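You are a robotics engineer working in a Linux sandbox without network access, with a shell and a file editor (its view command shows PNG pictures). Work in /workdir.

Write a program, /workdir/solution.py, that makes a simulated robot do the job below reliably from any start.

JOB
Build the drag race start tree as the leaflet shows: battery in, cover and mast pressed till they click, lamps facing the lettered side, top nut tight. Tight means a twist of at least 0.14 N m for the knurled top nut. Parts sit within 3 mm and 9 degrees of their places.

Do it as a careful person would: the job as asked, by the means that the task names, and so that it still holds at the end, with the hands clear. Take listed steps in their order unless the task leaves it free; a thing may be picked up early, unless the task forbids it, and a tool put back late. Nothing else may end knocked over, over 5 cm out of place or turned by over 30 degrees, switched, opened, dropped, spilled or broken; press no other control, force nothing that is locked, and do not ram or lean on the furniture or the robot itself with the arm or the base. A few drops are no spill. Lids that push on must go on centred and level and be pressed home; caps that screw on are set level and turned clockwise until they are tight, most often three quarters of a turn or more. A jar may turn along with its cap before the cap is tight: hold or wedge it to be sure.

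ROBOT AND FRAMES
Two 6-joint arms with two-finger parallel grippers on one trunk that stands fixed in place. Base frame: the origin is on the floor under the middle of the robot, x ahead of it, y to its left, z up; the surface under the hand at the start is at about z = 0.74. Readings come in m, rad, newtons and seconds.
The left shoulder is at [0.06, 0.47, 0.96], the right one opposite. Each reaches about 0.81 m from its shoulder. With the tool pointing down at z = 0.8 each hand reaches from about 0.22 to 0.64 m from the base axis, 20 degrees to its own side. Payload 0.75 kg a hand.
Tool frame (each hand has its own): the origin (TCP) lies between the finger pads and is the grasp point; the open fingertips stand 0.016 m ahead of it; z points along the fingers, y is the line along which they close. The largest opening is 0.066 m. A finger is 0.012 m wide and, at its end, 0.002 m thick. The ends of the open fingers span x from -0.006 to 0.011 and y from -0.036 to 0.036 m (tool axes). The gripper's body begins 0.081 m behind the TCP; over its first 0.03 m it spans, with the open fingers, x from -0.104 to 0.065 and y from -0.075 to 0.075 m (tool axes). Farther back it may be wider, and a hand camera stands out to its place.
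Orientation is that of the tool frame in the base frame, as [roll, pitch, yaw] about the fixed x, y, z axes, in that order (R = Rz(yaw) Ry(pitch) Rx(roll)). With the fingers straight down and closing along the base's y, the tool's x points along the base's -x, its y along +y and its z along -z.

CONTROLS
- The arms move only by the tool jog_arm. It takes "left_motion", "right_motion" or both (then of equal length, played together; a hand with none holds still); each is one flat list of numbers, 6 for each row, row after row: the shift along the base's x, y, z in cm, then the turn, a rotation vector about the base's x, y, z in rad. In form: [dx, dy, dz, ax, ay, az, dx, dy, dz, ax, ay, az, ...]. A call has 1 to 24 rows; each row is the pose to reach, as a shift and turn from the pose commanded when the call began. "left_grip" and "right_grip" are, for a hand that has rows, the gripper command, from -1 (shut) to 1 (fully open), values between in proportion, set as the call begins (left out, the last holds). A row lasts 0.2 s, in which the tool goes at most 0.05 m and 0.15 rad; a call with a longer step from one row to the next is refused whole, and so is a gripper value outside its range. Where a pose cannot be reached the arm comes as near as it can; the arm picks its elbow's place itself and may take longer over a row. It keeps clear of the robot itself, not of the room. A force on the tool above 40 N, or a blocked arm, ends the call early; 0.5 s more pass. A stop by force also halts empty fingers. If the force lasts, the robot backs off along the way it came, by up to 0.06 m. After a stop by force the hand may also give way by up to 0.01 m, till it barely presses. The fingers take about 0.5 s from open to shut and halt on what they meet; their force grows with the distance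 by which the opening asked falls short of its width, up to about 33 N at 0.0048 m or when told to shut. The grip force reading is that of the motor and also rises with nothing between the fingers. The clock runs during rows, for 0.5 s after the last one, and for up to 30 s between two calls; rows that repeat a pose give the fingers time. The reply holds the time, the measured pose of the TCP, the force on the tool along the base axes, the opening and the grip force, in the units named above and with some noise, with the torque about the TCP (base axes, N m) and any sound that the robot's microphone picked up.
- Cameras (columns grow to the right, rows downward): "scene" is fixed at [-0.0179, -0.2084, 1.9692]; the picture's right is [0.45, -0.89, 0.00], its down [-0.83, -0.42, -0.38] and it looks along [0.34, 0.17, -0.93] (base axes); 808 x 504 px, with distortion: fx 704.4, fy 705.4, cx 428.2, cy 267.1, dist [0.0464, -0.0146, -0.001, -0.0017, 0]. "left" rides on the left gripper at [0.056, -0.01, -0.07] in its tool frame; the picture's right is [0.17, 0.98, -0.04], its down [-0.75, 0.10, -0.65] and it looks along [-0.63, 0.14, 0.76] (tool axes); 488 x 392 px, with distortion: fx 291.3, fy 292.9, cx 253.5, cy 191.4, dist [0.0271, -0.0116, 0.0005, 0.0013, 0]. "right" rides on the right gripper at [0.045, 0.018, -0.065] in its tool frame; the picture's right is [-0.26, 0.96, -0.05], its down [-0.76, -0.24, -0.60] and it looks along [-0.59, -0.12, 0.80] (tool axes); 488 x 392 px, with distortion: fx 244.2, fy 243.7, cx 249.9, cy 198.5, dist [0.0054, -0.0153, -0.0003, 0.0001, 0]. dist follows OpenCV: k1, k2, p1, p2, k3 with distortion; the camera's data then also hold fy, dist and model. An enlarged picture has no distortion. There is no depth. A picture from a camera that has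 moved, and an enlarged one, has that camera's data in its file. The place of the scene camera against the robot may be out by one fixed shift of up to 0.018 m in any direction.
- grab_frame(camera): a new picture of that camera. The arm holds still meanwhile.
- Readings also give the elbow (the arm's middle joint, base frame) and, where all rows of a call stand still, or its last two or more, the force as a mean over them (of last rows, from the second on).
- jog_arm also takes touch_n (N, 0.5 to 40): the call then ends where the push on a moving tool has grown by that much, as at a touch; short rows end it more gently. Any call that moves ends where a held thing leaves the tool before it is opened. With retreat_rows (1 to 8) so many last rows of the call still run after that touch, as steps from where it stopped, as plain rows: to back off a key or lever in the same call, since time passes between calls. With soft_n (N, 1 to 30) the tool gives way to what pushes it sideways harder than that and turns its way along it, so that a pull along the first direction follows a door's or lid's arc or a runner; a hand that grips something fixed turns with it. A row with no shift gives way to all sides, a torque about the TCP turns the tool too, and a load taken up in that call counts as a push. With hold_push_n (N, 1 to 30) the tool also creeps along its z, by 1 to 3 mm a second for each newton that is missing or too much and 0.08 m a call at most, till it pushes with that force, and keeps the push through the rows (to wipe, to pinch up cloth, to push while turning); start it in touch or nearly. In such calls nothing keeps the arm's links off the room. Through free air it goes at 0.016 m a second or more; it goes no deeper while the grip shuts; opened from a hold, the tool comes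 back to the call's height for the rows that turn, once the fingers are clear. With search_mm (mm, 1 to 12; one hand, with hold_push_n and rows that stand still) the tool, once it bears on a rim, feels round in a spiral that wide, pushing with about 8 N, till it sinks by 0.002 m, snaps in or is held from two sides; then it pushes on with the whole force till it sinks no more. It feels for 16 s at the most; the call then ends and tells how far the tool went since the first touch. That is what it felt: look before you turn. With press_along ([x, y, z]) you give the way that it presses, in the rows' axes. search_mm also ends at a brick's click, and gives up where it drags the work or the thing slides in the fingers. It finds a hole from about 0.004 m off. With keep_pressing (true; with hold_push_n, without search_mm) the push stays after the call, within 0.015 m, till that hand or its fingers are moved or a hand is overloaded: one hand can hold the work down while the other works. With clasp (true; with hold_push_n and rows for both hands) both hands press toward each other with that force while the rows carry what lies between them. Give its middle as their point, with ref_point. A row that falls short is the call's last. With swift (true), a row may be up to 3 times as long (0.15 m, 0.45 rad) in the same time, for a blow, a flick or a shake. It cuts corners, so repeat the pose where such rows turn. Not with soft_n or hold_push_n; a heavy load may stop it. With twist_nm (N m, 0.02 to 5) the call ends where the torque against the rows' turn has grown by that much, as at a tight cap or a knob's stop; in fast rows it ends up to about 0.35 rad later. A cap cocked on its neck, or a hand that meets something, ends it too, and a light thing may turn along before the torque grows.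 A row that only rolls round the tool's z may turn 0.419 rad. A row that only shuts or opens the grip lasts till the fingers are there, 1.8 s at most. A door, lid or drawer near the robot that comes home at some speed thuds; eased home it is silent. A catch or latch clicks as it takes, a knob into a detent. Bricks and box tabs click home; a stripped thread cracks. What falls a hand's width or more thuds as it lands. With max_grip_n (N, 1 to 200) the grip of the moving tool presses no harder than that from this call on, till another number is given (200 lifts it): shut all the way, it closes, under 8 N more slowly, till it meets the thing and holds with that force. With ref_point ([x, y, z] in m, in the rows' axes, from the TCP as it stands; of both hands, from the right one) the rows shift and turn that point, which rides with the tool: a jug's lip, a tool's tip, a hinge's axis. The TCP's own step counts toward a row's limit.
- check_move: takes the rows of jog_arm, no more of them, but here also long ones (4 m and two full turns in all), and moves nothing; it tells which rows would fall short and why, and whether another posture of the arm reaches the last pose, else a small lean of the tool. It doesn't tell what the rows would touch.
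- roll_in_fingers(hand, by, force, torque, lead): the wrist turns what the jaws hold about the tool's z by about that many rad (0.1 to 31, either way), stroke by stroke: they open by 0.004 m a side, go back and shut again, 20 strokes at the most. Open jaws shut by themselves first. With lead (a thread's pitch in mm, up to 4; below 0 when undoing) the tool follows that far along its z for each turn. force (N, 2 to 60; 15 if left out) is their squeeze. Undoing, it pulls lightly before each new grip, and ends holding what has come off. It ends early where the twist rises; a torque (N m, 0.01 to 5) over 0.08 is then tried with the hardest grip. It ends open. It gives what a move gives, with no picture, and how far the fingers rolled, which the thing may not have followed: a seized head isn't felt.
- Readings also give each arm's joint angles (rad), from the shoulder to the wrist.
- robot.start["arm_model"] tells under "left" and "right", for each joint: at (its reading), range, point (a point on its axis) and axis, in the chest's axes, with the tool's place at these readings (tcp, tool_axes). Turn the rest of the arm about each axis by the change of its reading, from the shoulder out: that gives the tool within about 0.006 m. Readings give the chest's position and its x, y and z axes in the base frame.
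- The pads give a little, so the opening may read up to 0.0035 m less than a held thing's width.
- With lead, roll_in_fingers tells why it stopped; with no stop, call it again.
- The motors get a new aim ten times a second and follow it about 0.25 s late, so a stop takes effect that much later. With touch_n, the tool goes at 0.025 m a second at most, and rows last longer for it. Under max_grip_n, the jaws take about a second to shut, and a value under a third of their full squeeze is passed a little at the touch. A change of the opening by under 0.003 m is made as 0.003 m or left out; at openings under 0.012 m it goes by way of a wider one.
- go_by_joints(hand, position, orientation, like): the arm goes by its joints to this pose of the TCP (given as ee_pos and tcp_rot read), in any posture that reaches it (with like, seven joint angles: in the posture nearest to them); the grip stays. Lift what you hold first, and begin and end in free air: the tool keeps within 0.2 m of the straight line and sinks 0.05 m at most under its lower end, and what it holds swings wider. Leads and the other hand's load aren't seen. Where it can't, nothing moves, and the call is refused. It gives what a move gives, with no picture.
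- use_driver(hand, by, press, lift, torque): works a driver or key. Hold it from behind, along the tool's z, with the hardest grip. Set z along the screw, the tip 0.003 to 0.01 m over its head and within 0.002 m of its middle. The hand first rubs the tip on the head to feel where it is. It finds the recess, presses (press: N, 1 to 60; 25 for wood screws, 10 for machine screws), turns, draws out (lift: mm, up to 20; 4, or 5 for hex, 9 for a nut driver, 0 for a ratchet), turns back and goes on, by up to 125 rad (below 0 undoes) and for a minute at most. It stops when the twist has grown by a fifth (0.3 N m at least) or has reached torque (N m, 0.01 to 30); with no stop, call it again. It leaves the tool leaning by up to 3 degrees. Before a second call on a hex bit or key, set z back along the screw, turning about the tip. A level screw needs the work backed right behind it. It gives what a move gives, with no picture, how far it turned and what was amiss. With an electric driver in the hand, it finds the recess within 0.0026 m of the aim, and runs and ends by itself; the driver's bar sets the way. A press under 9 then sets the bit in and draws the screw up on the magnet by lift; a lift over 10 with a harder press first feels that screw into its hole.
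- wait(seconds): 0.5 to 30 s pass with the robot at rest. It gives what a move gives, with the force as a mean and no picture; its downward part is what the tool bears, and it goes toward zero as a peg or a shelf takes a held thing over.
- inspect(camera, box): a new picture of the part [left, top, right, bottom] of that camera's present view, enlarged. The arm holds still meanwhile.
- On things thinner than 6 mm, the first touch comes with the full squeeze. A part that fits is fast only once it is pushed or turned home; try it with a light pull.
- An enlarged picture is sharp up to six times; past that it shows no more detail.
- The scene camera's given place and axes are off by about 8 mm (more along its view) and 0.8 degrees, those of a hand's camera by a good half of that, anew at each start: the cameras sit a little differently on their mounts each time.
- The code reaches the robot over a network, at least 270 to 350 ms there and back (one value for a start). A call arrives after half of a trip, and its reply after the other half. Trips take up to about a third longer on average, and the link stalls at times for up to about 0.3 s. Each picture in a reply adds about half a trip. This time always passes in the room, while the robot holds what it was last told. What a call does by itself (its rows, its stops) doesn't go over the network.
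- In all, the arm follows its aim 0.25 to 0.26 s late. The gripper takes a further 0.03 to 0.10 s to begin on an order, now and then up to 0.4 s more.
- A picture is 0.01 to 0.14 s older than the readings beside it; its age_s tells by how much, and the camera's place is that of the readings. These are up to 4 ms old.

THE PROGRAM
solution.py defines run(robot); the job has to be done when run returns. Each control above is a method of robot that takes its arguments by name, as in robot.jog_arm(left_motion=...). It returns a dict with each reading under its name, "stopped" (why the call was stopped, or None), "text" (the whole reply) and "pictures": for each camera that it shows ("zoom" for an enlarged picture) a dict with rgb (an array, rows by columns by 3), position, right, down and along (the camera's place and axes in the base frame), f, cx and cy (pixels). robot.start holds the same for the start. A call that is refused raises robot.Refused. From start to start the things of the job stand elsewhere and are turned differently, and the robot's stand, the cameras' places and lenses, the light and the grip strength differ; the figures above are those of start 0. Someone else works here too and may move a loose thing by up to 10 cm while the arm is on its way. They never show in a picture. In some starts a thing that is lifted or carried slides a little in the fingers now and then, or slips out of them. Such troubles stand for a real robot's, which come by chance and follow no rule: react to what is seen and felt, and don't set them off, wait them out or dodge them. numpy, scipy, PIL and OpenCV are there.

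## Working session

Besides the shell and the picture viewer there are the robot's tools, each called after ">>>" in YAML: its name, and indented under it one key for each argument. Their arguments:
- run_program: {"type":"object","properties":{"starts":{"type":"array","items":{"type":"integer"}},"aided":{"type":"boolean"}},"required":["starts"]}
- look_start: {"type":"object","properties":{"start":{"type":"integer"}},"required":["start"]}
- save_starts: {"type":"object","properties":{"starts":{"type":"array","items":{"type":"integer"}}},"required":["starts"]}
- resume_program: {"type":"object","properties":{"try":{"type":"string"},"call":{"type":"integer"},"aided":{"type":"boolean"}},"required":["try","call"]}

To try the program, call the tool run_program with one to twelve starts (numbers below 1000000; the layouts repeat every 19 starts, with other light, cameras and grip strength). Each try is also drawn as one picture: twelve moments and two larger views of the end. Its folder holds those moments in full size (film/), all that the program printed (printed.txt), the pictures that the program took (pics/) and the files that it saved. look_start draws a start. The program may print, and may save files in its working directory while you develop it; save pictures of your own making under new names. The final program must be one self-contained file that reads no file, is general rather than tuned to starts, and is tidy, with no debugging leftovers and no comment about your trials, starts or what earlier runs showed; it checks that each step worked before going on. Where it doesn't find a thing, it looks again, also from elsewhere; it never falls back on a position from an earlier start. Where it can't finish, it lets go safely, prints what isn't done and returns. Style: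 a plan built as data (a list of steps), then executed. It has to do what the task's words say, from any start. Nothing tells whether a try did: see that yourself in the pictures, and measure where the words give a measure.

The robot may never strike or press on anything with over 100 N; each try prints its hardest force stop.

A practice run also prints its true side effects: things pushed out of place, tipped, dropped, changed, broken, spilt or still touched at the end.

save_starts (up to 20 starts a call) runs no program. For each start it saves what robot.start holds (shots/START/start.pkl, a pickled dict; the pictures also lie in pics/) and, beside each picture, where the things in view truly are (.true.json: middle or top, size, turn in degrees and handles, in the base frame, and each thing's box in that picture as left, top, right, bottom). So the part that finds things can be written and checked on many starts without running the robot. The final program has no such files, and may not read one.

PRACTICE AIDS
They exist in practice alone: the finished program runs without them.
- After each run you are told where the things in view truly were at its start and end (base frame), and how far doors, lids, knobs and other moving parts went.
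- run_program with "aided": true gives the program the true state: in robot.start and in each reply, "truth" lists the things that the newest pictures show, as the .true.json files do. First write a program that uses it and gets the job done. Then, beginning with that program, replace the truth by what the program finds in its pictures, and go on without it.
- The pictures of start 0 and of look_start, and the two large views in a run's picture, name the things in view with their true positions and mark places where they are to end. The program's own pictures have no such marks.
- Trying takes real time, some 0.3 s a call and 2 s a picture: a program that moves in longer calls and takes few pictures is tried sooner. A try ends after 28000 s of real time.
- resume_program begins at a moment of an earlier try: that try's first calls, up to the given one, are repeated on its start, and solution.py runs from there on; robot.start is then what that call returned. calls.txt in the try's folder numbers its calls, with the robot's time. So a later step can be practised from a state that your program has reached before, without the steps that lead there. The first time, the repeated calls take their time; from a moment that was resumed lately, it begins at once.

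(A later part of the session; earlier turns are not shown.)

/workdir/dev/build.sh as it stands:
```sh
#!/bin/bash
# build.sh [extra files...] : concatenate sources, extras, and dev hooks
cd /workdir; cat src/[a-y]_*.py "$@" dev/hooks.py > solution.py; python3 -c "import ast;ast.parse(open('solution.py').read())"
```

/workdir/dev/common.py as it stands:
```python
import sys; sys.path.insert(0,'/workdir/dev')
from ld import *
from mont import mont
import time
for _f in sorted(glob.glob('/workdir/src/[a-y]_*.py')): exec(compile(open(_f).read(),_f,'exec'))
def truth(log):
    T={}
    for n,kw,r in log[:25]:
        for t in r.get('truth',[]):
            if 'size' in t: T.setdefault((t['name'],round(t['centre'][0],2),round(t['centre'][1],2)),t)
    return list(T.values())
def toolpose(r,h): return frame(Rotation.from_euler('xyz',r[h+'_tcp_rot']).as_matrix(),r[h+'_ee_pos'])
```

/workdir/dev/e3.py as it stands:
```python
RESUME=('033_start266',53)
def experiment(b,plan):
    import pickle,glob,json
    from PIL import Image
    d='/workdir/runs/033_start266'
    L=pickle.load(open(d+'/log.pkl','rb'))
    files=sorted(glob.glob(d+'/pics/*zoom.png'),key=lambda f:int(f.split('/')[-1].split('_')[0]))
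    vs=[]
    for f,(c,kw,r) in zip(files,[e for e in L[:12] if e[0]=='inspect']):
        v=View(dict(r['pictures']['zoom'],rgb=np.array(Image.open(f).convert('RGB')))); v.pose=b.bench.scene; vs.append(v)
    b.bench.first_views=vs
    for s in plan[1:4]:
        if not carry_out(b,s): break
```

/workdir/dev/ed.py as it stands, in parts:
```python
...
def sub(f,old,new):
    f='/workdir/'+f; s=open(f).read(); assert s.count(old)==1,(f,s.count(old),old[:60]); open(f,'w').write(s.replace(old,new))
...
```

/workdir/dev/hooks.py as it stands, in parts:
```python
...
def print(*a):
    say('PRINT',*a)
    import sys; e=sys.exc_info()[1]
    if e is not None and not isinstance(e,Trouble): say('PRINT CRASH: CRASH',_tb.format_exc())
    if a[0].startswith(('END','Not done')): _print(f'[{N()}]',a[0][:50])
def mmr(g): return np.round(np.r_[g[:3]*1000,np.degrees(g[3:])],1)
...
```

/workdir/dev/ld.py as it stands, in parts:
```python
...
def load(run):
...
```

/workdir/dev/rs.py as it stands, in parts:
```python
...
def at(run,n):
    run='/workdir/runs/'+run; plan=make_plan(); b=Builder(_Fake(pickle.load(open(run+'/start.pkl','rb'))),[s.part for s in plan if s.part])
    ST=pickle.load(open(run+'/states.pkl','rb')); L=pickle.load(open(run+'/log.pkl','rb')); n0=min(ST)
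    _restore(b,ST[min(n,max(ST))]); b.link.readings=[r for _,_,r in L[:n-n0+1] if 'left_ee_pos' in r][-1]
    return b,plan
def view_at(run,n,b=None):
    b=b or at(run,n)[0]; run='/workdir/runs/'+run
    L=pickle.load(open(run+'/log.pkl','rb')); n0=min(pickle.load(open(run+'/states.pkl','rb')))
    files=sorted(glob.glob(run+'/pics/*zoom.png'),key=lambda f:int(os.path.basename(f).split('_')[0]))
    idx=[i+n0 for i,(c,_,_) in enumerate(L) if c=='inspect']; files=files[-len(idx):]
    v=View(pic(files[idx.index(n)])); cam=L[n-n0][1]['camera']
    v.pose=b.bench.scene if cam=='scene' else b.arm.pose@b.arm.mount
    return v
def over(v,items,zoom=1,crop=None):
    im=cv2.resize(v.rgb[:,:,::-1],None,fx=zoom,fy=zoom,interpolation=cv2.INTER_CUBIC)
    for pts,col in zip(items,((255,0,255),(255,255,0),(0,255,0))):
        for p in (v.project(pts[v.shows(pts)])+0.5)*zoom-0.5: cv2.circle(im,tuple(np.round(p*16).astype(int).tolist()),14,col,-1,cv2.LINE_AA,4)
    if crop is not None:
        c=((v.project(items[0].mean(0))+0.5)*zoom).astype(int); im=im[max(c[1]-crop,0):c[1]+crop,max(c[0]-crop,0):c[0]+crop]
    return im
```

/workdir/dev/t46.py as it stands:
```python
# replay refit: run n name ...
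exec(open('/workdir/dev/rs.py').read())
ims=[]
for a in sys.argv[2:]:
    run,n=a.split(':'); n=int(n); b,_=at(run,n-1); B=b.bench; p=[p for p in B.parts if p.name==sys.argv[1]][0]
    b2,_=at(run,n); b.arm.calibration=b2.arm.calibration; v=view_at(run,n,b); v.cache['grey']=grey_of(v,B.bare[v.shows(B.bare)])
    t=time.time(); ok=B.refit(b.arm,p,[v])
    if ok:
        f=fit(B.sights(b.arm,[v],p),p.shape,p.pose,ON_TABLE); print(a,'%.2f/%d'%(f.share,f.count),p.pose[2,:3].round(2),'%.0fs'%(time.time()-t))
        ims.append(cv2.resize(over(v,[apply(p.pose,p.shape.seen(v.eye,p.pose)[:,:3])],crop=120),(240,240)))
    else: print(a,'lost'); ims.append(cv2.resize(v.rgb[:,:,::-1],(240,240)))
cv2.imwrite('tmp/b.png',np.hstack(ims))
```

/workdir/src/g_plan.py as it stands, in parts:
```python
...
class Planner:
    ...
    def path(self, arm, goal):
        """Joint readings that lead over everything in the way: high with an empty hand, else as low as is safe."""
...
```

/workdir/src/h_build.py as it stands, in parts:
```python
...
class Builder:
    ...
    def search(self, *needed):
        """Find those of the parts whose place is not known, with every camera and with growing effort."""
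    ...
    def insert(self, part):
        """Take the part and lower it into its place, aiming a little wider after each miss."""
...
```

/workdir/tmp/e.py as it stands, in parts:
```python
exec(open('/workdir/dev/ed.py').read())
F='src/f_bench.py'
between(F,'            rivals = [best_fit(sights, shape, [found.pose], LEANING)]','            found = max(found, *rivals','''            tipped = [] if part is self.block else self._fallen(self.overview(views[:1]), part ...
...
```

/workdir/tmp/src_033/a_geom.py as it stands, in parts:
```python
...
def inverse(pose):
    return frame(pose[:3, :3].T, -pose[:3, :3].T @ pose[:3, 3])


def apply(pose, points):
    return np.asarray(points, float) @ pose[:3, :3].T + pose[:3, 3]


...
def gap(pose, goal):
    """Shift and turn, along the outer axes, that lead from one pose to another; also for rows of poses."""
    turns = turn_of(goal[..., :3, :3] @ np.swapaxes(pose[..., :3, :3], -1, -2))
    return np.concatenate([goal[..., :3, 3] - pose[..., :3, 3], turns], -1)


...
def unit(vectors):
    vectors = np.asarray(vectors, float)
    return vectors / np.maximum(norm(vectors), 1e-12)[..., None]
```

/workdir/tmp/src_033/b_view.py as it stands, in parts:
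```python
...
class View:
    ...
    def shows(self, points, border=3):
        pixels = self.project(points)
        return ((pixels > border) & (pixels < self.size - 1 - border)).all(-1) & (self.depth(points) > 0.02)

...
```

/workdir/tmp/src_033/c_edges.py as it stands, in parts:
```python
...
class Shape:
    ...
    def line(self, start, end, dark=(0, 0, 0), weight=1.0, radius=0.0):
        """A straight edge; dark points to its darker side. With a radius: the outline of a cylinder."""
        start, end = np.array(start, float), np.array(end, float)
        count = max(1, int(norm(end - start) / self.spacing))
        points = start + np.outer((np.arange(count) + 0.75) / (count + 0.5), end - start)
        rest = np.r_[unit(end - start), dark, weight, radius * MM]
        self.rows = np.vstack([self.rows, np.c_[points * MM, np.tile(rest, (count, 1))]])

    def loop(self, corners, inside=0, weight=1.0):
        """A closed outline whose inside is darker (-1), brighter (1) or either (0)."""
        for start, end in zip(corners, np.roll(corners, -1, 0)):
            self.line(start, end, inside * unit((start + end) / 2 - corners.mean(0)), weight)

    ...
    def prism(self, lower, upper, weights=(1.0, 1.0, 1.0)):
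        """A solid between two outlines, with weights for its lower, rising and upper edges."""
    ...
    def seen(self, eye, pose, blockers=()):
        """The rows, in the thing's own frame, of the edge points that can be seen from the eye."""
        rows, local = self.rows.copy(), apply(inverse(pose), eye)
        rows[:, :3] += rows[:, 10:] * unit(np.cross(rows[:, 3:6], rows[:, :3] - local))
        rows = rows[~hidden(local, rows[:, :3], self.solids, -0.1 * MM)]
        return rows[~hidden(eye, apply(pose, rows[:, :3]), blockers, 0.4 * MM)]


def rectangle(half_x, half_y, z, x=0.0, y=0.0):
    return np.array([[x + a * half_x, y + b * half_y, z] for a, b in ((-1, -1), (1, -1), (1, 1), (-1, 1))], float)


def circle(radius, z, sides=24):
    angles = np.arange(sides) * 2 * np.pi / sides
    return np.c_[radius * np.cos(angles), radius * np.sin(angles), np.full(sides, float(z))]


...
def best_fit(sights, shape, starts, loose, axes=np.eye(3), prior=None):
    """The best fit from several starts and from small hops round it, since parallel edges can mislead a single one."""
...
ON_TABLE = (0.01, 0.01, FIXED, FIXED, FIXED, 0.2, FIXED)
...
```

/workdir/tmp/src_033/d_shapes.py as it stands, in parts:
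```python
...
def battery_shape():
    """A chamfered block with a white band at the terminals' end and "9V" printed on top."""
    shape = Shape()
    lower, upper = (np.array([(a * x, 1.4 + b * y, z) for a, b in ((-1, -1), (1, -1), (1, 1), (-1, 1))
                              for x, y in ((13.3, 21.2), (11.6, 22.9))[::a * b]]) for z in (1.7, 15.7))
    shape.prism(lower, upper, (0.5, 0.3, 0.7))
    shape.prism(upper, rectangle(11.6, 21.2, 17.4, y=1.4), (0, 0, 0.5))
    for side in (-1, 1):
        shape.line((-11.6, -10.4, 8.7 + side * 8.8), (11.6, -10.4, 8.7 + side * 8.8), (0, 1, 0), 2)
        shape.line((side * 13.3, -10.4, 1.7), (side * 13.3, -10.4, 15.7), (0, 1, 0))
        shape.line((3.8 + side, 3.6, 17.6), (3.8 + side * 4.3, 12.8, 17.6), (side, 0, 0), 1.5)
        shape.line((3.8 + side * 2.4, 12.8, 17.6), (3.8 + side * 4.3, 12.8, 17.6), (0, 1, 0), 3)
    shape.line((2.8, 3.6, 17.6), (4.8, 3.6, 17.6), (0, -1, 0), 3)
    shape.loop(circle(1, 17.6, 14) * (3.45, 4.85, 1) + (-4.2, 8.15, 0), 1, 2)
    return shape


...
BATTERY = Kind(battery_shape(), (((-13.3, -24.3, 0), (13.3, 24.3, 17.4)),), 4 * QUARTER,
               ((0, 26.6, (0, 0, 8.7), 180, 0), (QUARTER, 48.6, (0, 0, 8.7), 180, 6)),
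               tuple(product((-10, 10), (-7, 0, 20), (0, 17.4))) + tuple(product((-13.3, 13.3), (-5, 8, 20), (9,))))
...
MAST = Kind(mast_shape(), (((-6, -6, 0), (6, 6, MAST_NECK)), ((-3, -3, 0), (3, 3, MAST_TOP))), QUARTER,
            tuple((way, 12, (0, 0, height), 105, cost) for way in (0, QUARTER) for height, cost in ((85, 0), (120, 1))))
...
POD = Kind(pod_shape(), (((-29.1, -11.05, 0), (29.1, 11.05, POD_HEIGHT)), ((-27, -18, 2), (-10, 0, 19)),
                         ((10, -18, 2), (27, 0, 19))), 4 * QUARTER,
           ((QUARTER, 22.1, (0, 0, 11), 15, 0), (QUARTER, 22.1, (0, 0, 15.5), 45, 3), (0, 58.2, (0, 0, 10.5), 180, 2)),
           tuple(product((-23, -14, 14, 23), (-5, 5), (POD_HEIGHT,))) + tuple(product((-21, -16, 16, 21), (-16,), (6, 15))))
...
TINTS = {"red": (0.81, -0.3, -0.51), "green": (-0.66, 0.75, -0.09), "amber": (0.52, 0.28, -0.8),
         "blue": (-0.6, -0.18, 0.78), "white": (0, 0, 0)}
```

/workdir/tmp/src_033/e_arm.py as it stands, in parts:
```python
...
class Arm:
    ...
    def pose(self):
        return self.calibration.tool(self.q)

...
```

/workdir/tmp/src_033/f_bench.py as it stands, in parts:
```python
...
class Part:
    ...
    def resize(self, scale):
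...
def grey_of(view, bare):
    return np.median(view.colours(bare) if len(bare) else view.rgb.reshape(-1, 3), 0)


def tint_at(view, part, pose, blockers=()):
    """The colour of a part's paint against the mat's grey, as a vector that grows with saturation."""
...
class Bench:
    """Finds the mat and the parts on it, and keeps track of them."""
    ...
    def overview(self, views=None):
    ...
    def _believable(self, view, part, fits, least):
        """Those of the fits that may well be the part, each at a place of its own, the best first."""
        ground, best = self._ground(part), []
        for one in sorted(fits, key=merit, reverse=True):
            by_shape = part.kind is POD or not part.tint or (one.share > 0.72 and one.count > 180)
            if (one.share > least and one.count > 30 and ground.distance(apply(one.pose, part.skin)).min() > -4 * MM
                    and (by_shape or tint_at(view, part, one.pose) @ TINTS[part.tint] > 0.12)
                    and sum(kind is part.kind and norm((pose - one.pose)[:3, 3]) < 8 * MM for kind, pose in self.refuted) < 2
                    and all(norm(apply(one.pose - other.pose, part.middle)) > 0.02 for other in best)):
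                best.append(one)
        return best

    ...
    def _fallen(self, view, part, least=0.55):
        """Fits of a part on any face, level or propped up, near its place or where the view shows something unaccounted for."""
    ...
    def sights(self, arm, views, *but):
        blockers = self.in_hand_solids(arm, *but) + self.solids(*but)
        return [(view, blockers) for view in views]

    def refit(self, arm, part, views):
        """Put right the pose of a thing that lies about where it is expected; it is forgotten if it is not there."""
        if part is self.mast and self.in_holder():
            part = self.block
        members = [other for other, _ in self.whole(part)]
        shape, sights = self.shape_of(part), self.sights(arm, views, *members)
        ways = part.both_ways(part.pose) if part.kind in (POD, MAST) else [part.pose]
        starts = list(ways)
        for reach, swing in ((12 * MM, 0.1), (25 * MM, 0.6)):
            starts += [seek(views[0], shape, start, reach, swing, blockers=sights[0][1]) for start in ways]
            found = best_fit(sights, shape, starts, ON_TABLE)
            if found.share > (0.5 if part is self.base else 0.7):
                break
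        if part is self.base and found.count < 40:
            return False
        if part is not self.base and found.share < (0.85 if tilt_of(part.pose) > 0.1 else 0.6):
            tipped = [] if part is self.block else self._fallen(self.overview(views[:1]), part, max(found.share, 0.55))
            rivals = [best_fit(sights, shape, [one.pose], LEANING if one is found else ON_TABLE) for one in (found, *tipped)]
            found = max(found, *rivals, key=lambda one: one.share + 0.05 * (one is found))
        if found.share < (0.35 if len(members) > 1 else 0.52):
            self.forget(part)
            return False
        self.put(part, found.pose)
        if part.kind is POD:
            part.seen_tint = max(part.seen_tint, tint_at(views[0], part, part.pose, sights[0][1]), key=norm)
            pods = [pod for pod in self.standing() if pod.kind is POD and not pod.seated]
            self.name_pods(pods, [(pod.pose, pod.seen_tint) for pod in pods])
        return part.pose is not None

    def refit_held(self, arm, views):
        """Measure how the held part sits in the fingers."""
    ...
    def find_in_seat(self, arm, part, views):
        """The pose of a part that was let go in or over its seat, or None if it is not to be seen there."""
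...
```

```bash
cd /workdir && python3 - <<'EOF'
import sys; sys.path.insert(0,'dev')
from ed import *
sub('src/d_shapes.py','''    shape.prism(upper, rectangle(11.6, 21.2, 17.4, y=1.4), (0, 0, 0.5))
    for side in (-1, 1):
        shape.line((-11.6, -10.4, 8.7 + side * 8.8), (11.6, -10.4, 8.7 + side * 8.8), (0, 1, 0), 2)
''','''    shape.prism(upper, rectangle(11.6, 21.2, 17.4, y=1.4), (0, 0, 0.5))
    shape.prism(lower, rectangle(11.6, 21.2, 0, y=1.4), (0, 0, 0.15))
    shape.line((-11.6, -10.4, 17.5), (11.6, -10.4, 17.5), (0, 1, 0), 2)
    for side in (-1, 1):
''')
sub('src/d_shapes.py','''with a white band at the terminals' end and "9V" printed on top."""''','''with a white band over top and sides at the terminals' end, and "9V" printed on top."""''')
sub('src/f_bench.py','if part.kind in (POD, MAST) else [part.pose]','if part.kind in (POD, MAST, BATTERY) else [part.pose]')
EOF
export OMP_NUM_THREADS=1; python3 dev/t46.py battery 034_start266:166 034_start266:186 034_start266:206 034_start266:213 034_start266:220 034_start266:227; cat dev/t36.py; sed -n 215,310p src/c_edges.py
```

```text
034_start266:166 0.88/111 [ 0.05 -0.01 -1.  ] 10s
034_start266:186 0.87/111 [ 0.04 -0.   -1.  ] 11s
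034_start266:206 0.84/111 [ 0.05 -0.01 -1.  ] 13s
034_start266:213 0.77/108 [-0.03 -0.02 -1.  ] 11s
034_start266:220 0.72/82 [ 0.  0. -1.] 11s
034_start266:227 0.83/84 [-0.05 -0.04 -1.  ] 11s
# offline: first scene survey of runs: t36.py run...
exec(open('/workdir/dev/rs.py').read())
SC=json.load(open('tmp/scales.json'))
def first(run):
    b,_=at(run,3); L=pickle.load(open(f'/workdir/runs/{run}/log.pkl','rb')); idx=[]
    for i,(c,k,_) in enumerate(L):
        if c=='inspect' and k['camera']=='scene': idx.append(i)
        elif idx: break
    views=[view_at(run,i,b) for i in idx]
    b=Builder(b.link.robot,[s.part for s in make_plan() if s.part])
    for v in views: v.pose=b.bench.scene
    b.bench._scene_views=lambda p:views
    return b,b.bench.find_mat()
if __name__=='__main__':
  V='-v' in sys.argv
  _c=Bench._candidates
  def c(s,v,p,*a):
    r=_c(s,v,p,*a)
    if V: print('   ',p.name,'%.3f'%p.scale,' '.join('%.2f/%d/%.3f'%(x.share,x.count,x.scale*p.scale) for x in r))
    return r
  Bench._candidates=c
  for run in sys.argv[1:]:
    if run=='-v': continue
    t0=time.time(); b,o=first(run); B=b.bench; B.find(o); true=SC[str(int(run.split('start')[1])%19)]
    print(run,'eye',np.round(B.scene[:3,3],2),'scale err %.1f%%'%(100*(B.base.scale/true-1)),B.sized,'missing',[p.name for p in B.missing()],'unseen',np.round(B.unseen*1000),'%.0fs'%(time.time()-t0),flush=True)

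def edge_offsets(view, image, pixels, normals, signed, reach):
    """How far along its normal each point's edge lies in the picture, and how distinct it is."""
    ticks = np.arange(-np.ceil(reach) - 2, np.ceil(reach) + 2.1, 0.5)
    sideways = normals[:, ::-1] * (1, -1)
    lines = pixels[:, None] + ticks[:, None] * normals[:, None]
    profile = sum(sample(image, lines + k * sideways[:, None], cv2.INTER_CUBIC) for k in (-2, -1, 0, 1, 2)) / 5
    rise = profile[:, 4:] - profile[:, :-4]
    size = np.sqrt((rise * rise).mean(2))
    size[signed[:, None] & (profile[:, 4:].max(2) < profile[:, :-4].max(2))] = 0
    inner, ticks = size[:, 1:-1], ticks[3:-3]
    peak = (inner >= size[:, :-2]) & (inner > size[:, 2:])
    merit = peak * np.sqrt(np.clip(inner - 0.006, 0, 0.12)) / (1 + (1.6 * ticks / reach) ** 2)
    each, best = np.arange(len(size)), merit.argmax(1)
    before, top, after = (size[each, best + k] for k in range(3))
    fine = 0.25 * (after - before) / np.maximum(2 * top - before - after, 1e-9)
    telling = (merit[each, best] > 0) * sample(view.telling, pixels + ticks[best, None] * normals)
    return ticks[best] + np.clip(fine, -0.3, 0.3), telling * np.clip((top - 0.008) / 0.03, 0, 1)


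@dataclass
class Fit:
    pose: np.ndarray
    scale: float
    share: float      # of the edge points in view that the picture bears out
    count: float      # of the edge points in view


def merit(found):
    return found.count * (found.share - 0.35)


def fit(sights, shape, pose, loose, axes=np.eye(3), prior=None, reaches=(1.5, 1.0, 0.6, 0.4, 0.3)):
    """Refine a pose on (view, blockers) pairs, with one shape for all or a list of one for each.

    Loose is the prior's spread along the axes, about them, and in scale.
    """
    prior = pose if prior is None else prior
    shapes = shape if isinstance(shape, list) else [shape] * len(sights)
    middle = shapes[0].rows[:, :3].mean(0)
    basis = np.kron(np.eye(2), axes)
    scale, share, count = 1.0, 0.0, 0.0
    for reach in reaches:
        firmness = np.diag(1 / np.square(loose))
        pull = firmness @ np.r_[gap(pose @ shift(*middle), prior @ shift(*middle)) @ basis, 1 - scale]
        hits = count = 0.0
        for (view, blockers), shape in zip(sights, shapes):
            rows = shape.placed(scale=scale).seen(view.eye, pose, blockers)
            rows = rows[view.shows(apply(pose, rows[:, :3]), 5)]
            if len(rows) < 4:
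                continue
            points = apply(pose, rows[:, :3])
            density = view.pixels_per_mm(points.mean(0))
            pixels, normals, signed = outline(view, rows, pose)
            span = max(reach * density, 1.5)
            miss, distinct = edge_offsets(view, without_grid(view, density), pixels, normals, signed, span)
            arms = points - apply(pose, middle)
            moves = [a + 0 * arms for a in axes.T] + [np.cross(a, arms) for a in axes.T] + [points - pose[:3, 3]]
            slope = np.stack([((view.project(points + 1e-5 * m) - pixels) * normals).sum(1) for m in moves], 1) / 1e-5
            weight = rows[:, 9] * distinct / (1 + (miss / (0.5 * span)) ** 2) ** 2
            firmness += slope.T * weight @ slope
            pull += slope.T @ (weight * miss)
            hits += (rows[:, 9] * distinct * (np.abs(miss) < max(0.3 * density, 1.0))).sum()
            count += rows[:, 9].sum()
        step = np.linalg.solve(firmness, pull)
        pose = nudged(pose @ shift(*middle), basis @ step[:6]) @ shift(*-middle)
        scale, share = scale * (1 + step[6]), hits / max(count, 1.0)
    return Fit(pose, scale, share, count)


def best_fit(sights, shape, starts, loose, axes=np.eye(3), prior=None):
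    """The best fit from several starts and from small hops round it, since parallel edges can mislead a single one."""
    middle = shift(*shape.rows[:, :3].mean(0))
    sizes = np.repeat([1.6 * MM, 0.06], 3)
    hops = np.diag(sizes)[loose[:6] > 0.6 * sizes] @ np.kron(np.eye(2), axes).T
    best = fit(sights, shape, starts[0], loose, axes, prior)
    for stage in range(4):
        if stage:
            starts = [nudged(best.pose @ middle, hop) @ inverse(middle) for hop in np.vstack([hops, -hops])]
        rival = max((fit(sights, shape, start, loose, axes, prior) for start in starts), key=merit)
        if rival.share > best.share + 0.03:
            best = rival
        elif stage:
            break
    return best


FIXED = 1e-6
ON_TABLE = (0.01, 0.01, FIXED, FIXED, FIXED, 0.2, FIXED)
ANY_SIZE = ON_TABLE[:6] + (0.05,)
LEANING = (5 * MM, 5 * MM, 2 * MM, 0.15, 0.15, 0.15, FIXED)
WIDE_REACHES = (3, 2, 1.5, 1, 0.7, 0.5)
```

View /workdir/tmp/b.png

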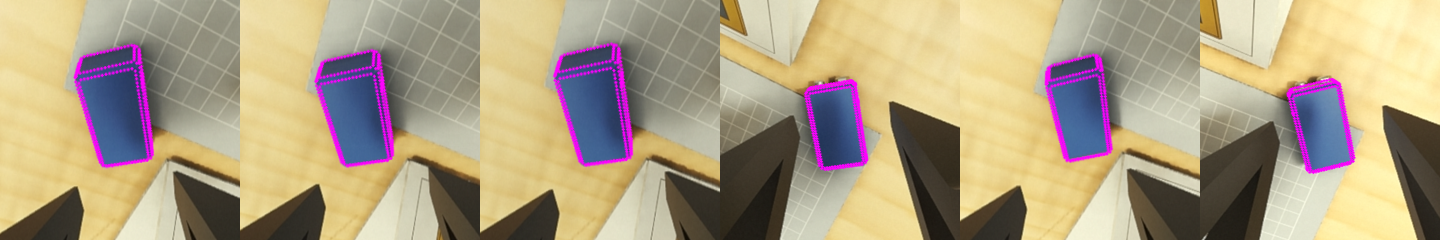

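```bash
cd /workdir && sed -i 's/plan\[1:4\]/plan[1:3]/' dev/e3.py && dev/build.sh dev/e3.py
```

```text
(no output)
```

>>> resume_program:
  try: "033_start266"
  call: 53

```text
start 266: the simulator could not run this start; take another
```

```bash
cd /workdir && ls runs | tail -3; ls runs/035* 2>/dev/null | head; tail -5 runs/035*/trace.txt 2>/dev/null; df -h /workdir | tail -1; du -sh runs; free -g | head -2
```

```text
033_start269
034_start266
035_start266
dbg_0060_find.jpg
dbg_0067_find.jpg
pics
printed.txt
solution.py
trace.txt
[60] PRINT bring the base within reach: no way was found to move the battery
[60] SEARCH
[67]   cand battery 
[67] find: missing [] scale 1.008
[67] PICK cover left w39 tilt0 cost5.3
/dev/vda        252G  7.4G   74G  10% /
5.8G	runs
               total        used        free      shared  buff/cache   available
Mem:               3           0           3           0           0           3
```

>>> resume_program:
  try: "033_start266"
  call: 53

```text
start 266: the program ran to its end; ended at 847 s after 186 calls; force stops 0; side effects: none; picture: runs/036_start266/film.png
truly, at the start (base frame, m): start tree base middle [0.399, -0.147, 0.759], turned -115.0 degrees; block battery middle [0.599, -0.163, 0.749], turned 127.0 degrees; red lamp pod middle [0.473, 0.19, 0.751], turned 99.0 degrees; green lamp pod middle [0.505, 0.067, 0.751], turned 78.0 degrees; amber lamp pod middle [0.302, 0.135, 0.751], turned -14.0 degrees; amber lamp pod middle [0.342, -0.023, 0.751], turned 98.0 degrees; amber lamp pod middle [0.535, 0.135, 0.751], turned 122.0 degrees; white lamp pod middle [0.431, 0.287, 0.751], turned 139.0 degrees; battery cover middle [0.415, 0.036, 0.752], turned 84.0 degrees; square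 mast middle [0.528, -0.111, 0.825], turned -78.0 degrees; knurled top nut middle [0.529, -0.028, 0.75], turned -66.0 degrees; boxed car middle [0.578, -0.345, 0.753], turned -32.0 degrees; start tree leaflet middle [0.682, 0.096, 0.871], turned -78.0 degrees; flat teal box left front ear middle [0.476, -0.452, 0.74], turned to -0.0 degrees (shut 90.0, open 0.0); flat teal box left side middle [0.567, -0.432, 0.74], turned to 0.0 degrees (shut 90.0, open 0.0); flat teal box left back ear middle [0.655, -0.413, 0.74], turned to 0.0 degrees (shut 90.0, open 0.0)
truly, at the end (base frame, m): start tree base middle [0.378, 0.015, 0.759], turned -115.0 degrees; block battery middle [0.391, 0.257, 0.765], turned 162.0 degrees; red lamp pod middle [0.473, 0.19, 0.751], turned 99.0 degrees; green lamp pod middle [0.505, 0.067, 0.751], turned 78.0 degrees; amber lamp pod middle [0.302, 0.135, 0.751], turned -14.0 degrees; amber lamp pod middle [0.293, 0.235, 0.751], turned 102.0 degrees; amber lamp pod middle [0.535, 0.135, 0.751], turned 122.0 degrees; white lamp pod middle [0.431, 0.287, 0.751], turned 139.0 degrees; battery cover middle [0.375, 0.203, 0.752], turned -138.0 degrees; square mast middle [0.528, -0.111, 0.825], turned -78.0 degrees; knurled top nut middle [0.529, -0.028, 0.75], turned -66.0 degrees; start tree leaflet middle [0.682, 0.096, 0.871], turned -78.0 degrees
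truly, parts that move: flat teal box left front ear turns from 90 (shut) to 0 (open) degrees: -0 at the start, -0 to -0 on the way, -0 at the end; flat teal box left side turns from 90 (shut) to 0 (open) degrees: 0 at the start, 0 to 0 on the way, 0 at the end; flat teal box left back ear turns from 90 (shut) to 0 (open) degrees: 0 at the start, 0 to 0 on the way, 0 at the end; flat teal box inner wall turns from 90 (shut) to 0 (open) degrees: 0 at the start, 0 to 0 on the way, 0 at the end; flat teal box wall top turns from 90 (shut) to 0 (open) degrees: -0 at the start, -0 to -0 on the way, -0 at the end; flat teal box front wall turns from 90 (shut) to 0 (open) degrees: -0 at the start, -0 to -0 on the way, -0 at the end; flat teal box right side turns from 90 (shut) to 0 (open) degrees: 0 at the start, 0 to 0 on the way, 0 at the end; flat teal box left lid wing turns from 90 (shut) to 0 (open) degrees: 0 at the start, 0 to 0 on the way, 0 at the end
[239] END real 827 s cpu 345 s
```

```bash
cd /workdir && grep -v -e learn -e home_in runs/036_start266/trace.txt | sed -n '/DRAG/,$p' | cut -c1-150
```

```text
[114] DRAG [ 14.99 165.19  -0.  ]
[128]   dragged [ 14.6 166.4  -0.4  -0.1  -0.    0.5] [ -9.2 -19.4  -1.3]
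[132]   refit base True 0.76/186 [-1.5 -1.   0.   0.  -0.  -0.1]
[132] PICK battery right w26 tilt161L cost28.7
[135]   refit battery True 0.28/194 0.22/113 0.25/105 0.41/90 0.16/90 0.19/111 -0.07/111 0.35/107 0.32/107 0.16/208 0.09/208 0.89/111 [ 0.5  0.2 -1.7 
[142] gripped w 25.7 27.9
[143] SETDOWN battery [-273.   298.     1.7   -0.1   -1.4   59.5]
[146]   held battery 0.83/84 0.82/84 [-1.3 -0.6 -1.8 -0.4 -0.4  0.5]
[153]   refit battery True 0.91/111 [-0.3  0.5  0.  -0.   0.   0.4]
[153] SEARCH
[153] ===== lay the battery in its bay t=461
[153] SEARCH
[153] PICK battery right w26 tilt135 cost26.7
[157]   refit battery True 0.25/209 0.19/107 -0.04/107 0.55/96 0.28/97 0.34/97 0.10/97 0.46/98 0.23/98 0.30/98 0.10/98 0.75/108 [  0.1   3.3   0.   -0
[157] PRINT lay the battery in its bay: the battery lies otherwise than it seemed
[160] SEARCH
[160] PICK battery left w26 tilt148L cost34.3
[167]   refit battery True 0.87/96 [ 0.1 -0.4 -0.   0.   0.  -0. ]
[182] gripped w 25.7 27.9
[183] SETDOWN battery [144.6 174.3   7.   24.7 109.9 107.5]
[186]   held battery 0.84/60 0.80/61 [ 0.1  0.3 -1.2 -1.4 -0.5 -0.3]
[193]   refit battery True 0.15/103 0.18/105 0.14/101 0.44/43 0.33/162 0.18/127 0.13/127 0.28/110 0.05/110 0.15/191 0.08/192 0.66/90 [-7.1  0.2  0.  -
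[193] SEARCH
[193] PICK battery left w26 tilt75 cost15.1
[197]   refit battery True 0.91/208 [  3.    2.2   0.   -0.    0.  -18.5]
[197] PRINT lay the battery in its bay: the battery lies otherwise than it seemed
[200] SEARCH
[200] PICK battery left w26 tilt45 cost14.4
[204]   refit battery True 0.18/104 0.11/104 0.19/94 -0.00/94 0.22/209 -0.04/209 0.25/111 0.05/111 0.21/107 0.08/107 0.72/207 0.75/97 [  -8.9  -15.5  
[204] PRINT lay the battery in its bay: the battery lies otherwise than it seemed
[207] SEARCH
[207] PICK battery left w26 tilt45 cost14.7
[211]   refit battery True 0.31/198 0.24/219 -0.04/210 0.23/155 0.21/205 0.21/190 0.18/191 0.22/108 -0.04/108 0.13/208 -0.13/208 0.72/97 [  8.7  15.1 
[211] PRINT lay the battery in its bay: the battery lies otherwise than it seemed
[214] SEARCH
[214] PICK battery left w26 tilt45 cost14.5
[218]   refit battery True 0.19/104 0.18/123 0.07/134 0.34/103 0.10/103 0.17/208 -0.08/208 0.24/211 0.16/210 0.23/219 0.01/219 0.77/97 [ -9.1 -14.9  -
[218] PRINT lay the battery in its bay: the battery lies otherwise than it seemed
[221] SEARCH
[221] PICK battery left w26 tilt45 cost14.7
[225]   refit battery True 0.36/210 0.09/219 0.04/209 0.23/108 -0.01/108 0.15/211 -0.10/211 0.28/127 0.23/127 0.17/202 0.11/116 0.66/97 [   9.    15. 
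[225] PRINT lay the battery in its bay: the battery lies otherwise than it seemed
[228] SEARCH
[228] PICK battery left w26 tilt45 cost14.6
[232]   refit battery True 0.18/104 0.24/124 0.04/150 0.39/91 0.16/108 0.18/219 -0.06/219 0.23/102 0.20/104 0.21/104 0.05/104 0.73/97 [ -9.  -15.    0
[232] PRINT lay the battery in its bay: the battery lies otherwise than it seemed
[235] SEARCH
[235] PICK battery left w26 tilt45 cost14.7
[239]   refit battery False 0.23/124 0.26/209 0.14/171 0.21/111 0.14/105 0.25/210 0.05/213 0.19/107 -0.06/107 0.07/208 -0.18/208 0.54/208 None
[239] PRINT lay the battery in its bay: the battery is not to be seen where it was
[239] PRINT END real 827 s cpu 345 s pics 29
```

```bash
cd /workdir && cat > dev/t51.py <<'EOF'
exec(open('/workdir/dev/rs.py').read())
run=sys.argv[1]; A=[];Bm=[]
for n in map(int,sys.argv[2:]):
    b,_=at(run,n); p=b.bench.parts[2]; v=view_at(run,n,b)
    if p.pose is None: p.pose=at(run,n-1)[0].bench.parts[2].pose
    pts=apply(p.pose,p.shape.seen(v.eye,p.pose)[:,:3]); print(n,p.pose[2,:3],unit(apply(inverse(p.pose),v.eye)))
    A.append(cv2.resize(over(v,[pts],2,130),(260,260))); Bm.append(cv2.resize(over(v,[pts.mean(0)[None]],2,130),(260,260)))
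cv2.imwrite('tmp/a.png',np.vstack([np.hstack(A),np.hstack(Bm)]))
EOF
OMP_NUM_THREADS=1 python3 dev/t51.py 036_start266 157 193 197 204 211 218
```

```text
157 [-0. -0. -1.] [ 0.09  0.2  -0.97]
193 [-0. -1. -0.] [-0.14 -0.55 -0.82]
197 [-0. -1.  0.] [-0.26 -0.85  0.46]
204 [-0.  1.  0.] [ 0.1   0.99 -0.13]
211 [-0.  1. -0.] [ 0.12  0.98 -0.13]
218 [-0.  1.  0.] [ 0.12  0.98 -0.15]
```

View /workdir/tmp/a.png

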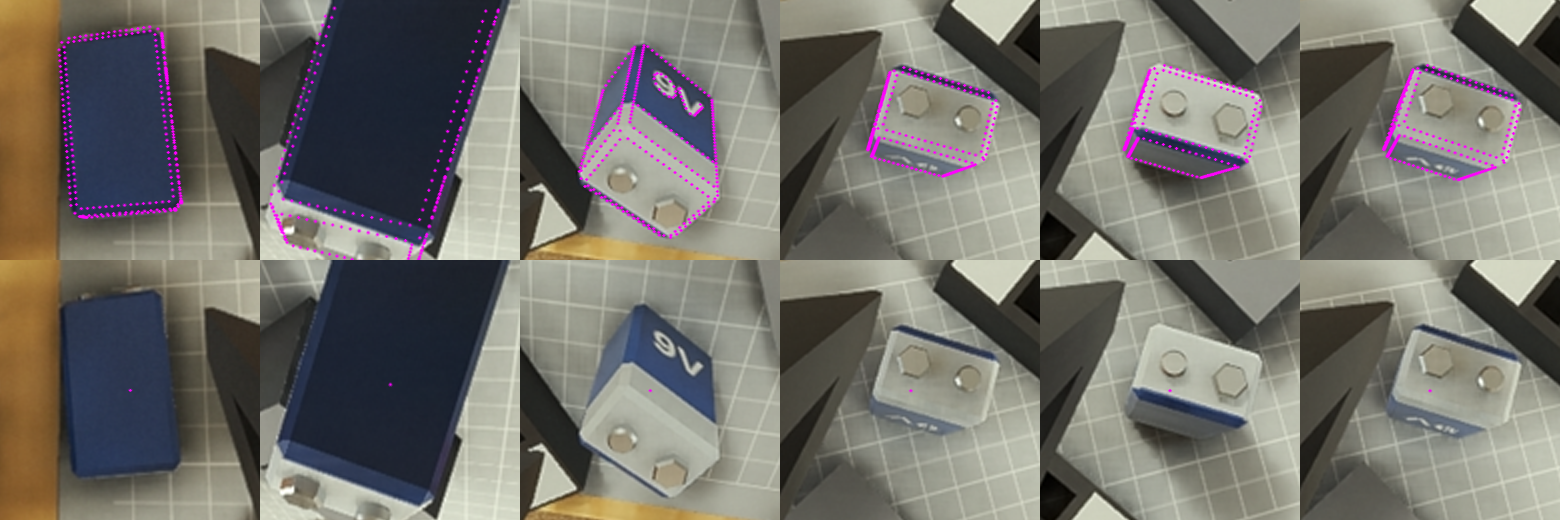

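```bash
cd /workdir && python3 - <<'EOF'
import sys; sys.path.insert(0,'dev')
from ed import *
sub('src/d_shapes.py','''    shape.line((-11.6, -10.4, 17.5), (11.6, -10.4, 17.5), (0, 1, 0), 2)
    for side in (-1, 1):
''','''    shape.line((-11.6, -10.4, 17.5), (11.6, -10.4, 17.5), (0, 1, 0), 2)
    shape.line((-11.6, -21.5, 1.9), (11.6, -21.5, 1.9), (0, 0, -1))
    for side in (-1, 1):
        shape.loop(circle(3.35 + 0.45 * side, -24.1, 12)[:, [0, 2, 1]] + (side * 6.35, 0, 8.7), 0, 0.7)
''')
sub('src/f_bench.py','''key=lambda one: one.share + 0.05 * (one is found))''','''key=lambda one: one.count * (one.share - 0.5 + 0.05 * (one is found)))''')
EOF
export OMP_NUM_THREADS=1; python3 dev/t46.py battery 036_start266:157 036_start266:193 036_start266:197 036_start266:204 036_start266:211 036_start266:218 036_start266:239
```

```text
036_start266:157 0.77/140 [-0.01 -0.04 -1.  ] 14s
036_start266:193 0.74/117 [ 0.   -1.    0.02] 15s
036_start266:197 0.87/239 [-0. -1. -0.] 1s
036_start266:204 0.68/239 [-0. -1.  0.] 14s
036_start266:211 0.70/97 [-0.  1. -0.] 13s
036_start266:218 0.77/97 [-0.  1.  0.] 13s
036_start266:239 lost
```

View /workdir/tmp/b.png

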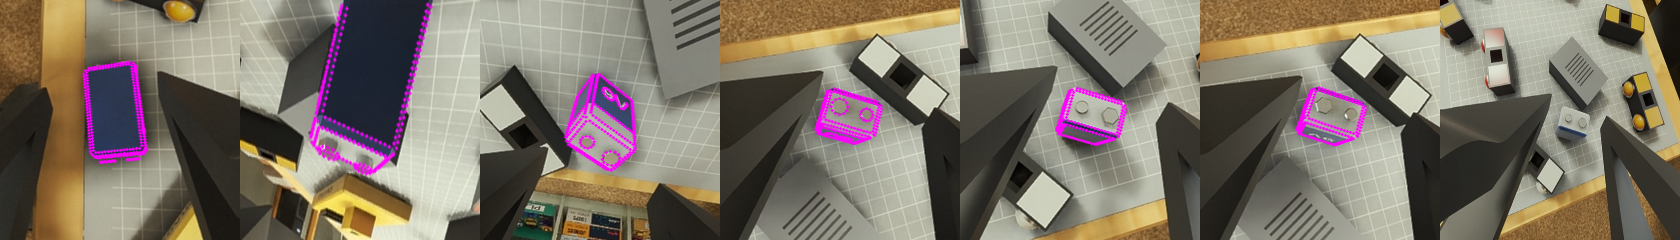

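```bash
cd /workdir && cat > dev/t52.py <<'EOF'
exec(open('/workdir/dev/rs.py').read())
run='036_start266'; true=at(run,197)[0].bench.parts[2].pose
_b=Bench._believable
def bb(s,v,p,fits,least):
    print('  ',' '.join('%.2f/%d/%s/%.2f'%(f.share,f.count,np.round(f.pose[2,1]),tint_at(v,p,f.pose)@TINTS['blue']) for f in sorted(fits,key=merit,reverse=True)[:8])); return _b(s,v,p,fits,least)
Bench._believable=bb
for n in (204,211,218,239):
    b,_=at(run,n); B=b.bench; p=B.parts[2]; v=view_at(run,n,b); p.pose=true
    f=best_fit(B.sights(b.arm,[v],p),p.shape,[true],ON_TABLE); print(n,'%.2f/%d'%(f.share,f.count)); B._fallen(B.overview([v]),p)
EOF
OMP_NUM_THREADS=1 python3 dev/t52.py
```

```text
204 0.69/239
   0.69/239/-1.0/0.14 0.60/129/-1.0/0.14 0.50/79/1.0/0.10 0.45/110/1.0/-0.04 0.38/200/1.0/0.11 0.40/125/-0.0/-0.00 0.37/216/-1.0/0.08 0.39/120/-1.0/0.01
211 0.78/129
   0.78/129/-1.0/0.08 0.70/97/1.0/0.12 0.53/130/-1.0/0.04 0.44/207/1.0/0.12 0.40/239/-1.0/0.14 0.40/142/-0.0/0.04 0.37/130/-0.0/0.02 0.37/127/0.0/0.12
218 0.78/239
   0.44/123/-0.0/0.05 0.36/208/1.0/0.06 0.29/80/1.0/0.02 0.31/129/-1.0/0.02 0.32/239/-1.0/0.07 0.24/99/-1.0/0.02 0.22/85/-0.0/0.02 0.26/135/0.0/-0.04
239 0.71/128
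   0.69/128/-1.0/0.11 0.56/96/1.0/0.16 0.46/119/-1.0/0.07 0.47/87/1.0/0.05 0.39/206/1.0/0.15 0.40/119/-1.0/0.06 0.37/238/-1.0/0.11 0.36/126/-0.0/0.27
```

```bash
cd /workdir && python3 - <<'EOF'
import sys; sys.path.insert(0,'dev')
from ed import *
sub('src/f_bench.py','''            by_shape = part.kind is POD or not part.tint or (one.share > 0.72 and one.count > 180)
''','''            white_end_up = part.kind is BATTERY and one.pose[2, 1] < -0.9
            by_shape = part.kind is POD or not part.tint or white_end_up or (one.share > 0.72 and one.count > 180)
''')
EOF
cat > dev/t53.py <<'EOF'
# regression: battery refit / held / seat fits with the present model
exec(open('/workdir/dev/rs.py').read())
import re
_bf=best_fit; LAST=[]
def best_fit(*a,**k):
    r=_bf(*a,**k); LAST.append(r); return r
def top(): s='%.2f'%max(f.share for f in LAST); LAST.clear(); return s
for run in sys.argv[1:]:
    run=os.path.basename(run); T=open(f'/workdir/runs/{run}/trace.txt').read(); out=[]
    for key in ('refit battery True','held battery','SEAT battery'):
        m=re.search(r'\[(\d+)\] +'+key+r' (\S+)',T)
        if not m: continue
        n=int(m.group(1)); b,_=at(run,n-1); b2,_=at(run,n); B=b.bench; p=B.parts[2]; arm=b.arm; arm.calibration=b2.arm.calibration
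        if key[0]=='r':
            v=view_at(run,n,b); v.cache['grey']=grey_of(v,B.bare[v.shows(B.bare)]); B.refit(arm,p,[v]); d=gap(b2.bench.parts[2].pose,p.pose)
        else:
            vs=[view_at(run,k,b) for k in (n-1,n)]; B.base.pose=b2.bench.base.pose
            if key[0]=='h': B.refit_held(arm,vs); d=gap(b2.arm.load,arm.load)
            else: d=gap(b2.bench.parts[2].pose,B.find_in_seat(arm,p,vs))
        out.append('%s>%s %s'%(m.group(2)[:4],top(),mmr(d)[[0,1,2,5]]))
    print(run[-3:],' | '.join(out),flush=True)
EOF
export OMP_NUM_THREADS=1; (python3 dev/t53.py runs/033_* > tmp/f0.txt 2>&1 & timeout 500 python3 dev/t36.py $(cd runs; ls -d 033_* 032_*) > tmp/f1.txt 2>&1; wait); cat tmp/f0.txt; cut -c1-120 tmp/f1.txt
```

```text
251 0.88>0.83 [ 0. -0.  0. -0.] | 0.81>0.75 [-0.  0.  0. -0.] | 0.77>0.74 [-0.  -0.2 -0.3  0.1]
Traceback (most recent call last):
  File "/workdir/dev/t53.py", line 17, in <module>
    vs=[view_at(run,k,b) for k in (n-1,n)]; B.base.pose=b2.bench.base.pose
        ~~~~~~~^^^^^^^^^
  File "<string>", line 15, in view_at
ValueError: 54 is not in list
032_start206 eye [0.08 0.67 0.31] scale err 0.2% True missing ['amber pod'] unseen [  0. 220.] 60s
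032_start240 eye [-0.06 -0.13  1.19] scale err 0.6% True missing [] unseen [0. 0.] 24s
032_start241 eye [ 0.07 -0.22  0.93] scale err 0.4% True missing [] unseen [0. 0.] 23s
032_start242 eye [ 0.18 -0.17  0.89] scale err 0.3% True missing [] unseen [0. 0.] 24s
032_start243 eye [ 0.2  -0.23  0.95] scale err 0.7% True missing ['base'] unseen [0. 0.] 24s
032_start244 eye [ 0.11 -0.23  0.93] scale err 0.6% True missing [] unseen [0. 0.] 23s
032_start245 eye [ 0.01 -0.06  0.91] scale err 0.3% True missing [] unseen [0. 0.] 26s
032_start246 eye [ 0.17 -0.08  0.95] scale err 0.6% True missing [] unseen [0. 0.] 24s
032_start247 eye [-0.07  0.5   0.55] scale err 0.5% True missing ['battery'] unseen [0. 0.] 32s
032_start248 eye [ 0.08 -0.24  0.91] scale err 0.2% True missing [] unseen [0. 0.] 24s
032_start249 eye [-0.02  0.02  1.25] scale err 0.6% True missing [] unseen [0. 0.] 24s
032_start250 eye [-0.01 -0.07  1.25] scale err 0.3% True missing [] unseen [0. 0.] 25s
033_start251 eye [0.05 0.07 0.9 ] scale err 0.3% True missing [] unseen [0. 0.] 25s
033_start252 eye [ 0.07 -0.14  1.07] scale err 0.4% True missing [] unseen [0. 0.] 24s
033_start253 eye [0.2  0.02 0.91] scale err 0.2% True missing [] unseen [0. 0.] 24s
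033_start254 eye [0.2  0.22 0.9 ] scale err 0.6% True missing [] unseen [0. 0.] 23s
033_start255 eye [0.17 0.2  0.91] scale err 0.8% True missing [] unseen [0. 0.] 24s
033_start256 eye [0.22 0.31 0.94] scale err 0.5% True missing [] unseen [ 0. 40.] 28s
```

```bash
cd /workdir && grep -m1 "find: missing" runs/032_start247/trace.txt runs/032_start243/trace.txt; python3 - <<'EOF'
import sys; sys.path.insert(0,'dev')
from ed import *
sub('src/d_shapes.py','''(side * 6.35, 0, 8.7), 0, 0.7)''','''(side * 6.35, 0, 8.7), 0, 0.35)''')
sub('src/d_shapes.py','''(11.6, -21.5, 1.9), (0, 0, -1))''','''(11.6, -21.5, 1.9), (0, 0, -1), 0.6)''')
sub('dev/t53.py',"for k in (n-1,n)]","for k in (n-1,n) if pickle.load(open(f'/workdir/runs/{run}/log.pkl','rb'))[k][0]=='inspect']")
EOF
export OMP_NUM_THREADS=1; (python3 dev/t53.py runs/033_* > tmp/f0.txt 2>&1 & python3 dev/t46.py battery 036_start266:157 036_start266:193 036_start266:197 036_start266:204 036_start266:211 036_start266:218 036_start266:239; wait); cat tmp/f0.txt
```

```text
runs/032_start247/trace.txt:[14] find: missing ['battery'] scale 1.012
runs/032_start243/trace.txt:[15] find: missing ['base'] scale 0.971
036_start266:157 0.80/125 [-0.01  0.03 -1.  ] 12s
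036_start266:193 0.74/103 [ 0.   -1.    0.02] 14s
036_start266:197 0.85/225 [-0. -1.  0.] 1s
036_start266:204 0.68/224 [-0. -1.  0.] 14s
036_start266:211 0.78/114 [ 0. -1. -0.] 12s
036_start266:218 0.77/97 [-0.  1.  0.] 11s
036_start266:239 0.70/114 [ 0. -1. -0.] 12s
251 0.88>0.85 [ 0. -0.  0. -0.] | 0.81>0.78 [-0.  0.  0.  0.] | 0.77>0.74 [-0.2 -0.3 -0.   0.1]
252 0.88>0.86 [ 0. -0. -0. -0.] | 0.72>0.71 [-0.1  0.   0.1  0. ] | 0.75>0.73 [-0.1 -1.   0.6 -0.4]
253 0.80>0.80 [-0. -0. -0. -0.] | 0.83>0.78 [-0. -0.  0.  0.] | 0.83>0.79 [-0.5 -0.1  0.3  0.2]
254 0.84>0.83 [-0.  0. -0.  0.] | 0.76>0.76 [-0.1 -0.   0.   0. ] | 0.74>0.74 [ 0.5  0.2  0.6 -0.2]
255 0.77>0.76 [ 0.  0. -0.  0.] | 0.76>0.70 [-0.1 -0.1  0.1  0.1] | 0.87>0.85 [ 0.  -0.4  0.8 -0.4]
256 0.83>0.83 [ 0. -0. -0. -0.] | 0.87>0.86 [ 0. -0. -0.  0.] | 0.86>0.86 [-0.2  1.   0.7  0.1]
257 0.81>0.78 [ 0.  0. -0. -0.] | 0.82>0.83 [-0.1 -0.1  0.3  0.4] | 0.76>0.75 [-0.   0.1  0.   0. ]
258 0.85>0.84 [ 0. -0.  0. -0.] | 0.74>0.68 [ 0.  -0.2 -0.   0.4] | 0.90>0.88 [ 0.3  0.3  0.  -0.4]
259 0.94>0.92 [-0. -0. -0.  0.] | 0.82>0.77 [-0.1 -0.   0.1  0. ] | 0.82>0.79 [ 0.6 -0.   0.4 -0.1]
266 0.91>0.90 [ 0.  0. -0.  0.]
268 0.80>0.79 [-0.  0. -0.  0.] | 0.84>0.83 [ 0. -0. -0.  0.] | 0.85>0.85 [ 1.4 -0.4  0.9  0. ]
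269 0.90>0.88 [-0. -0. -0. -0.] | 0.79>0.75 [-0.  -0.   0.1 -0. ] | 0.87>0.85 [-0.7 -0.1  0.2 -0. ]
```

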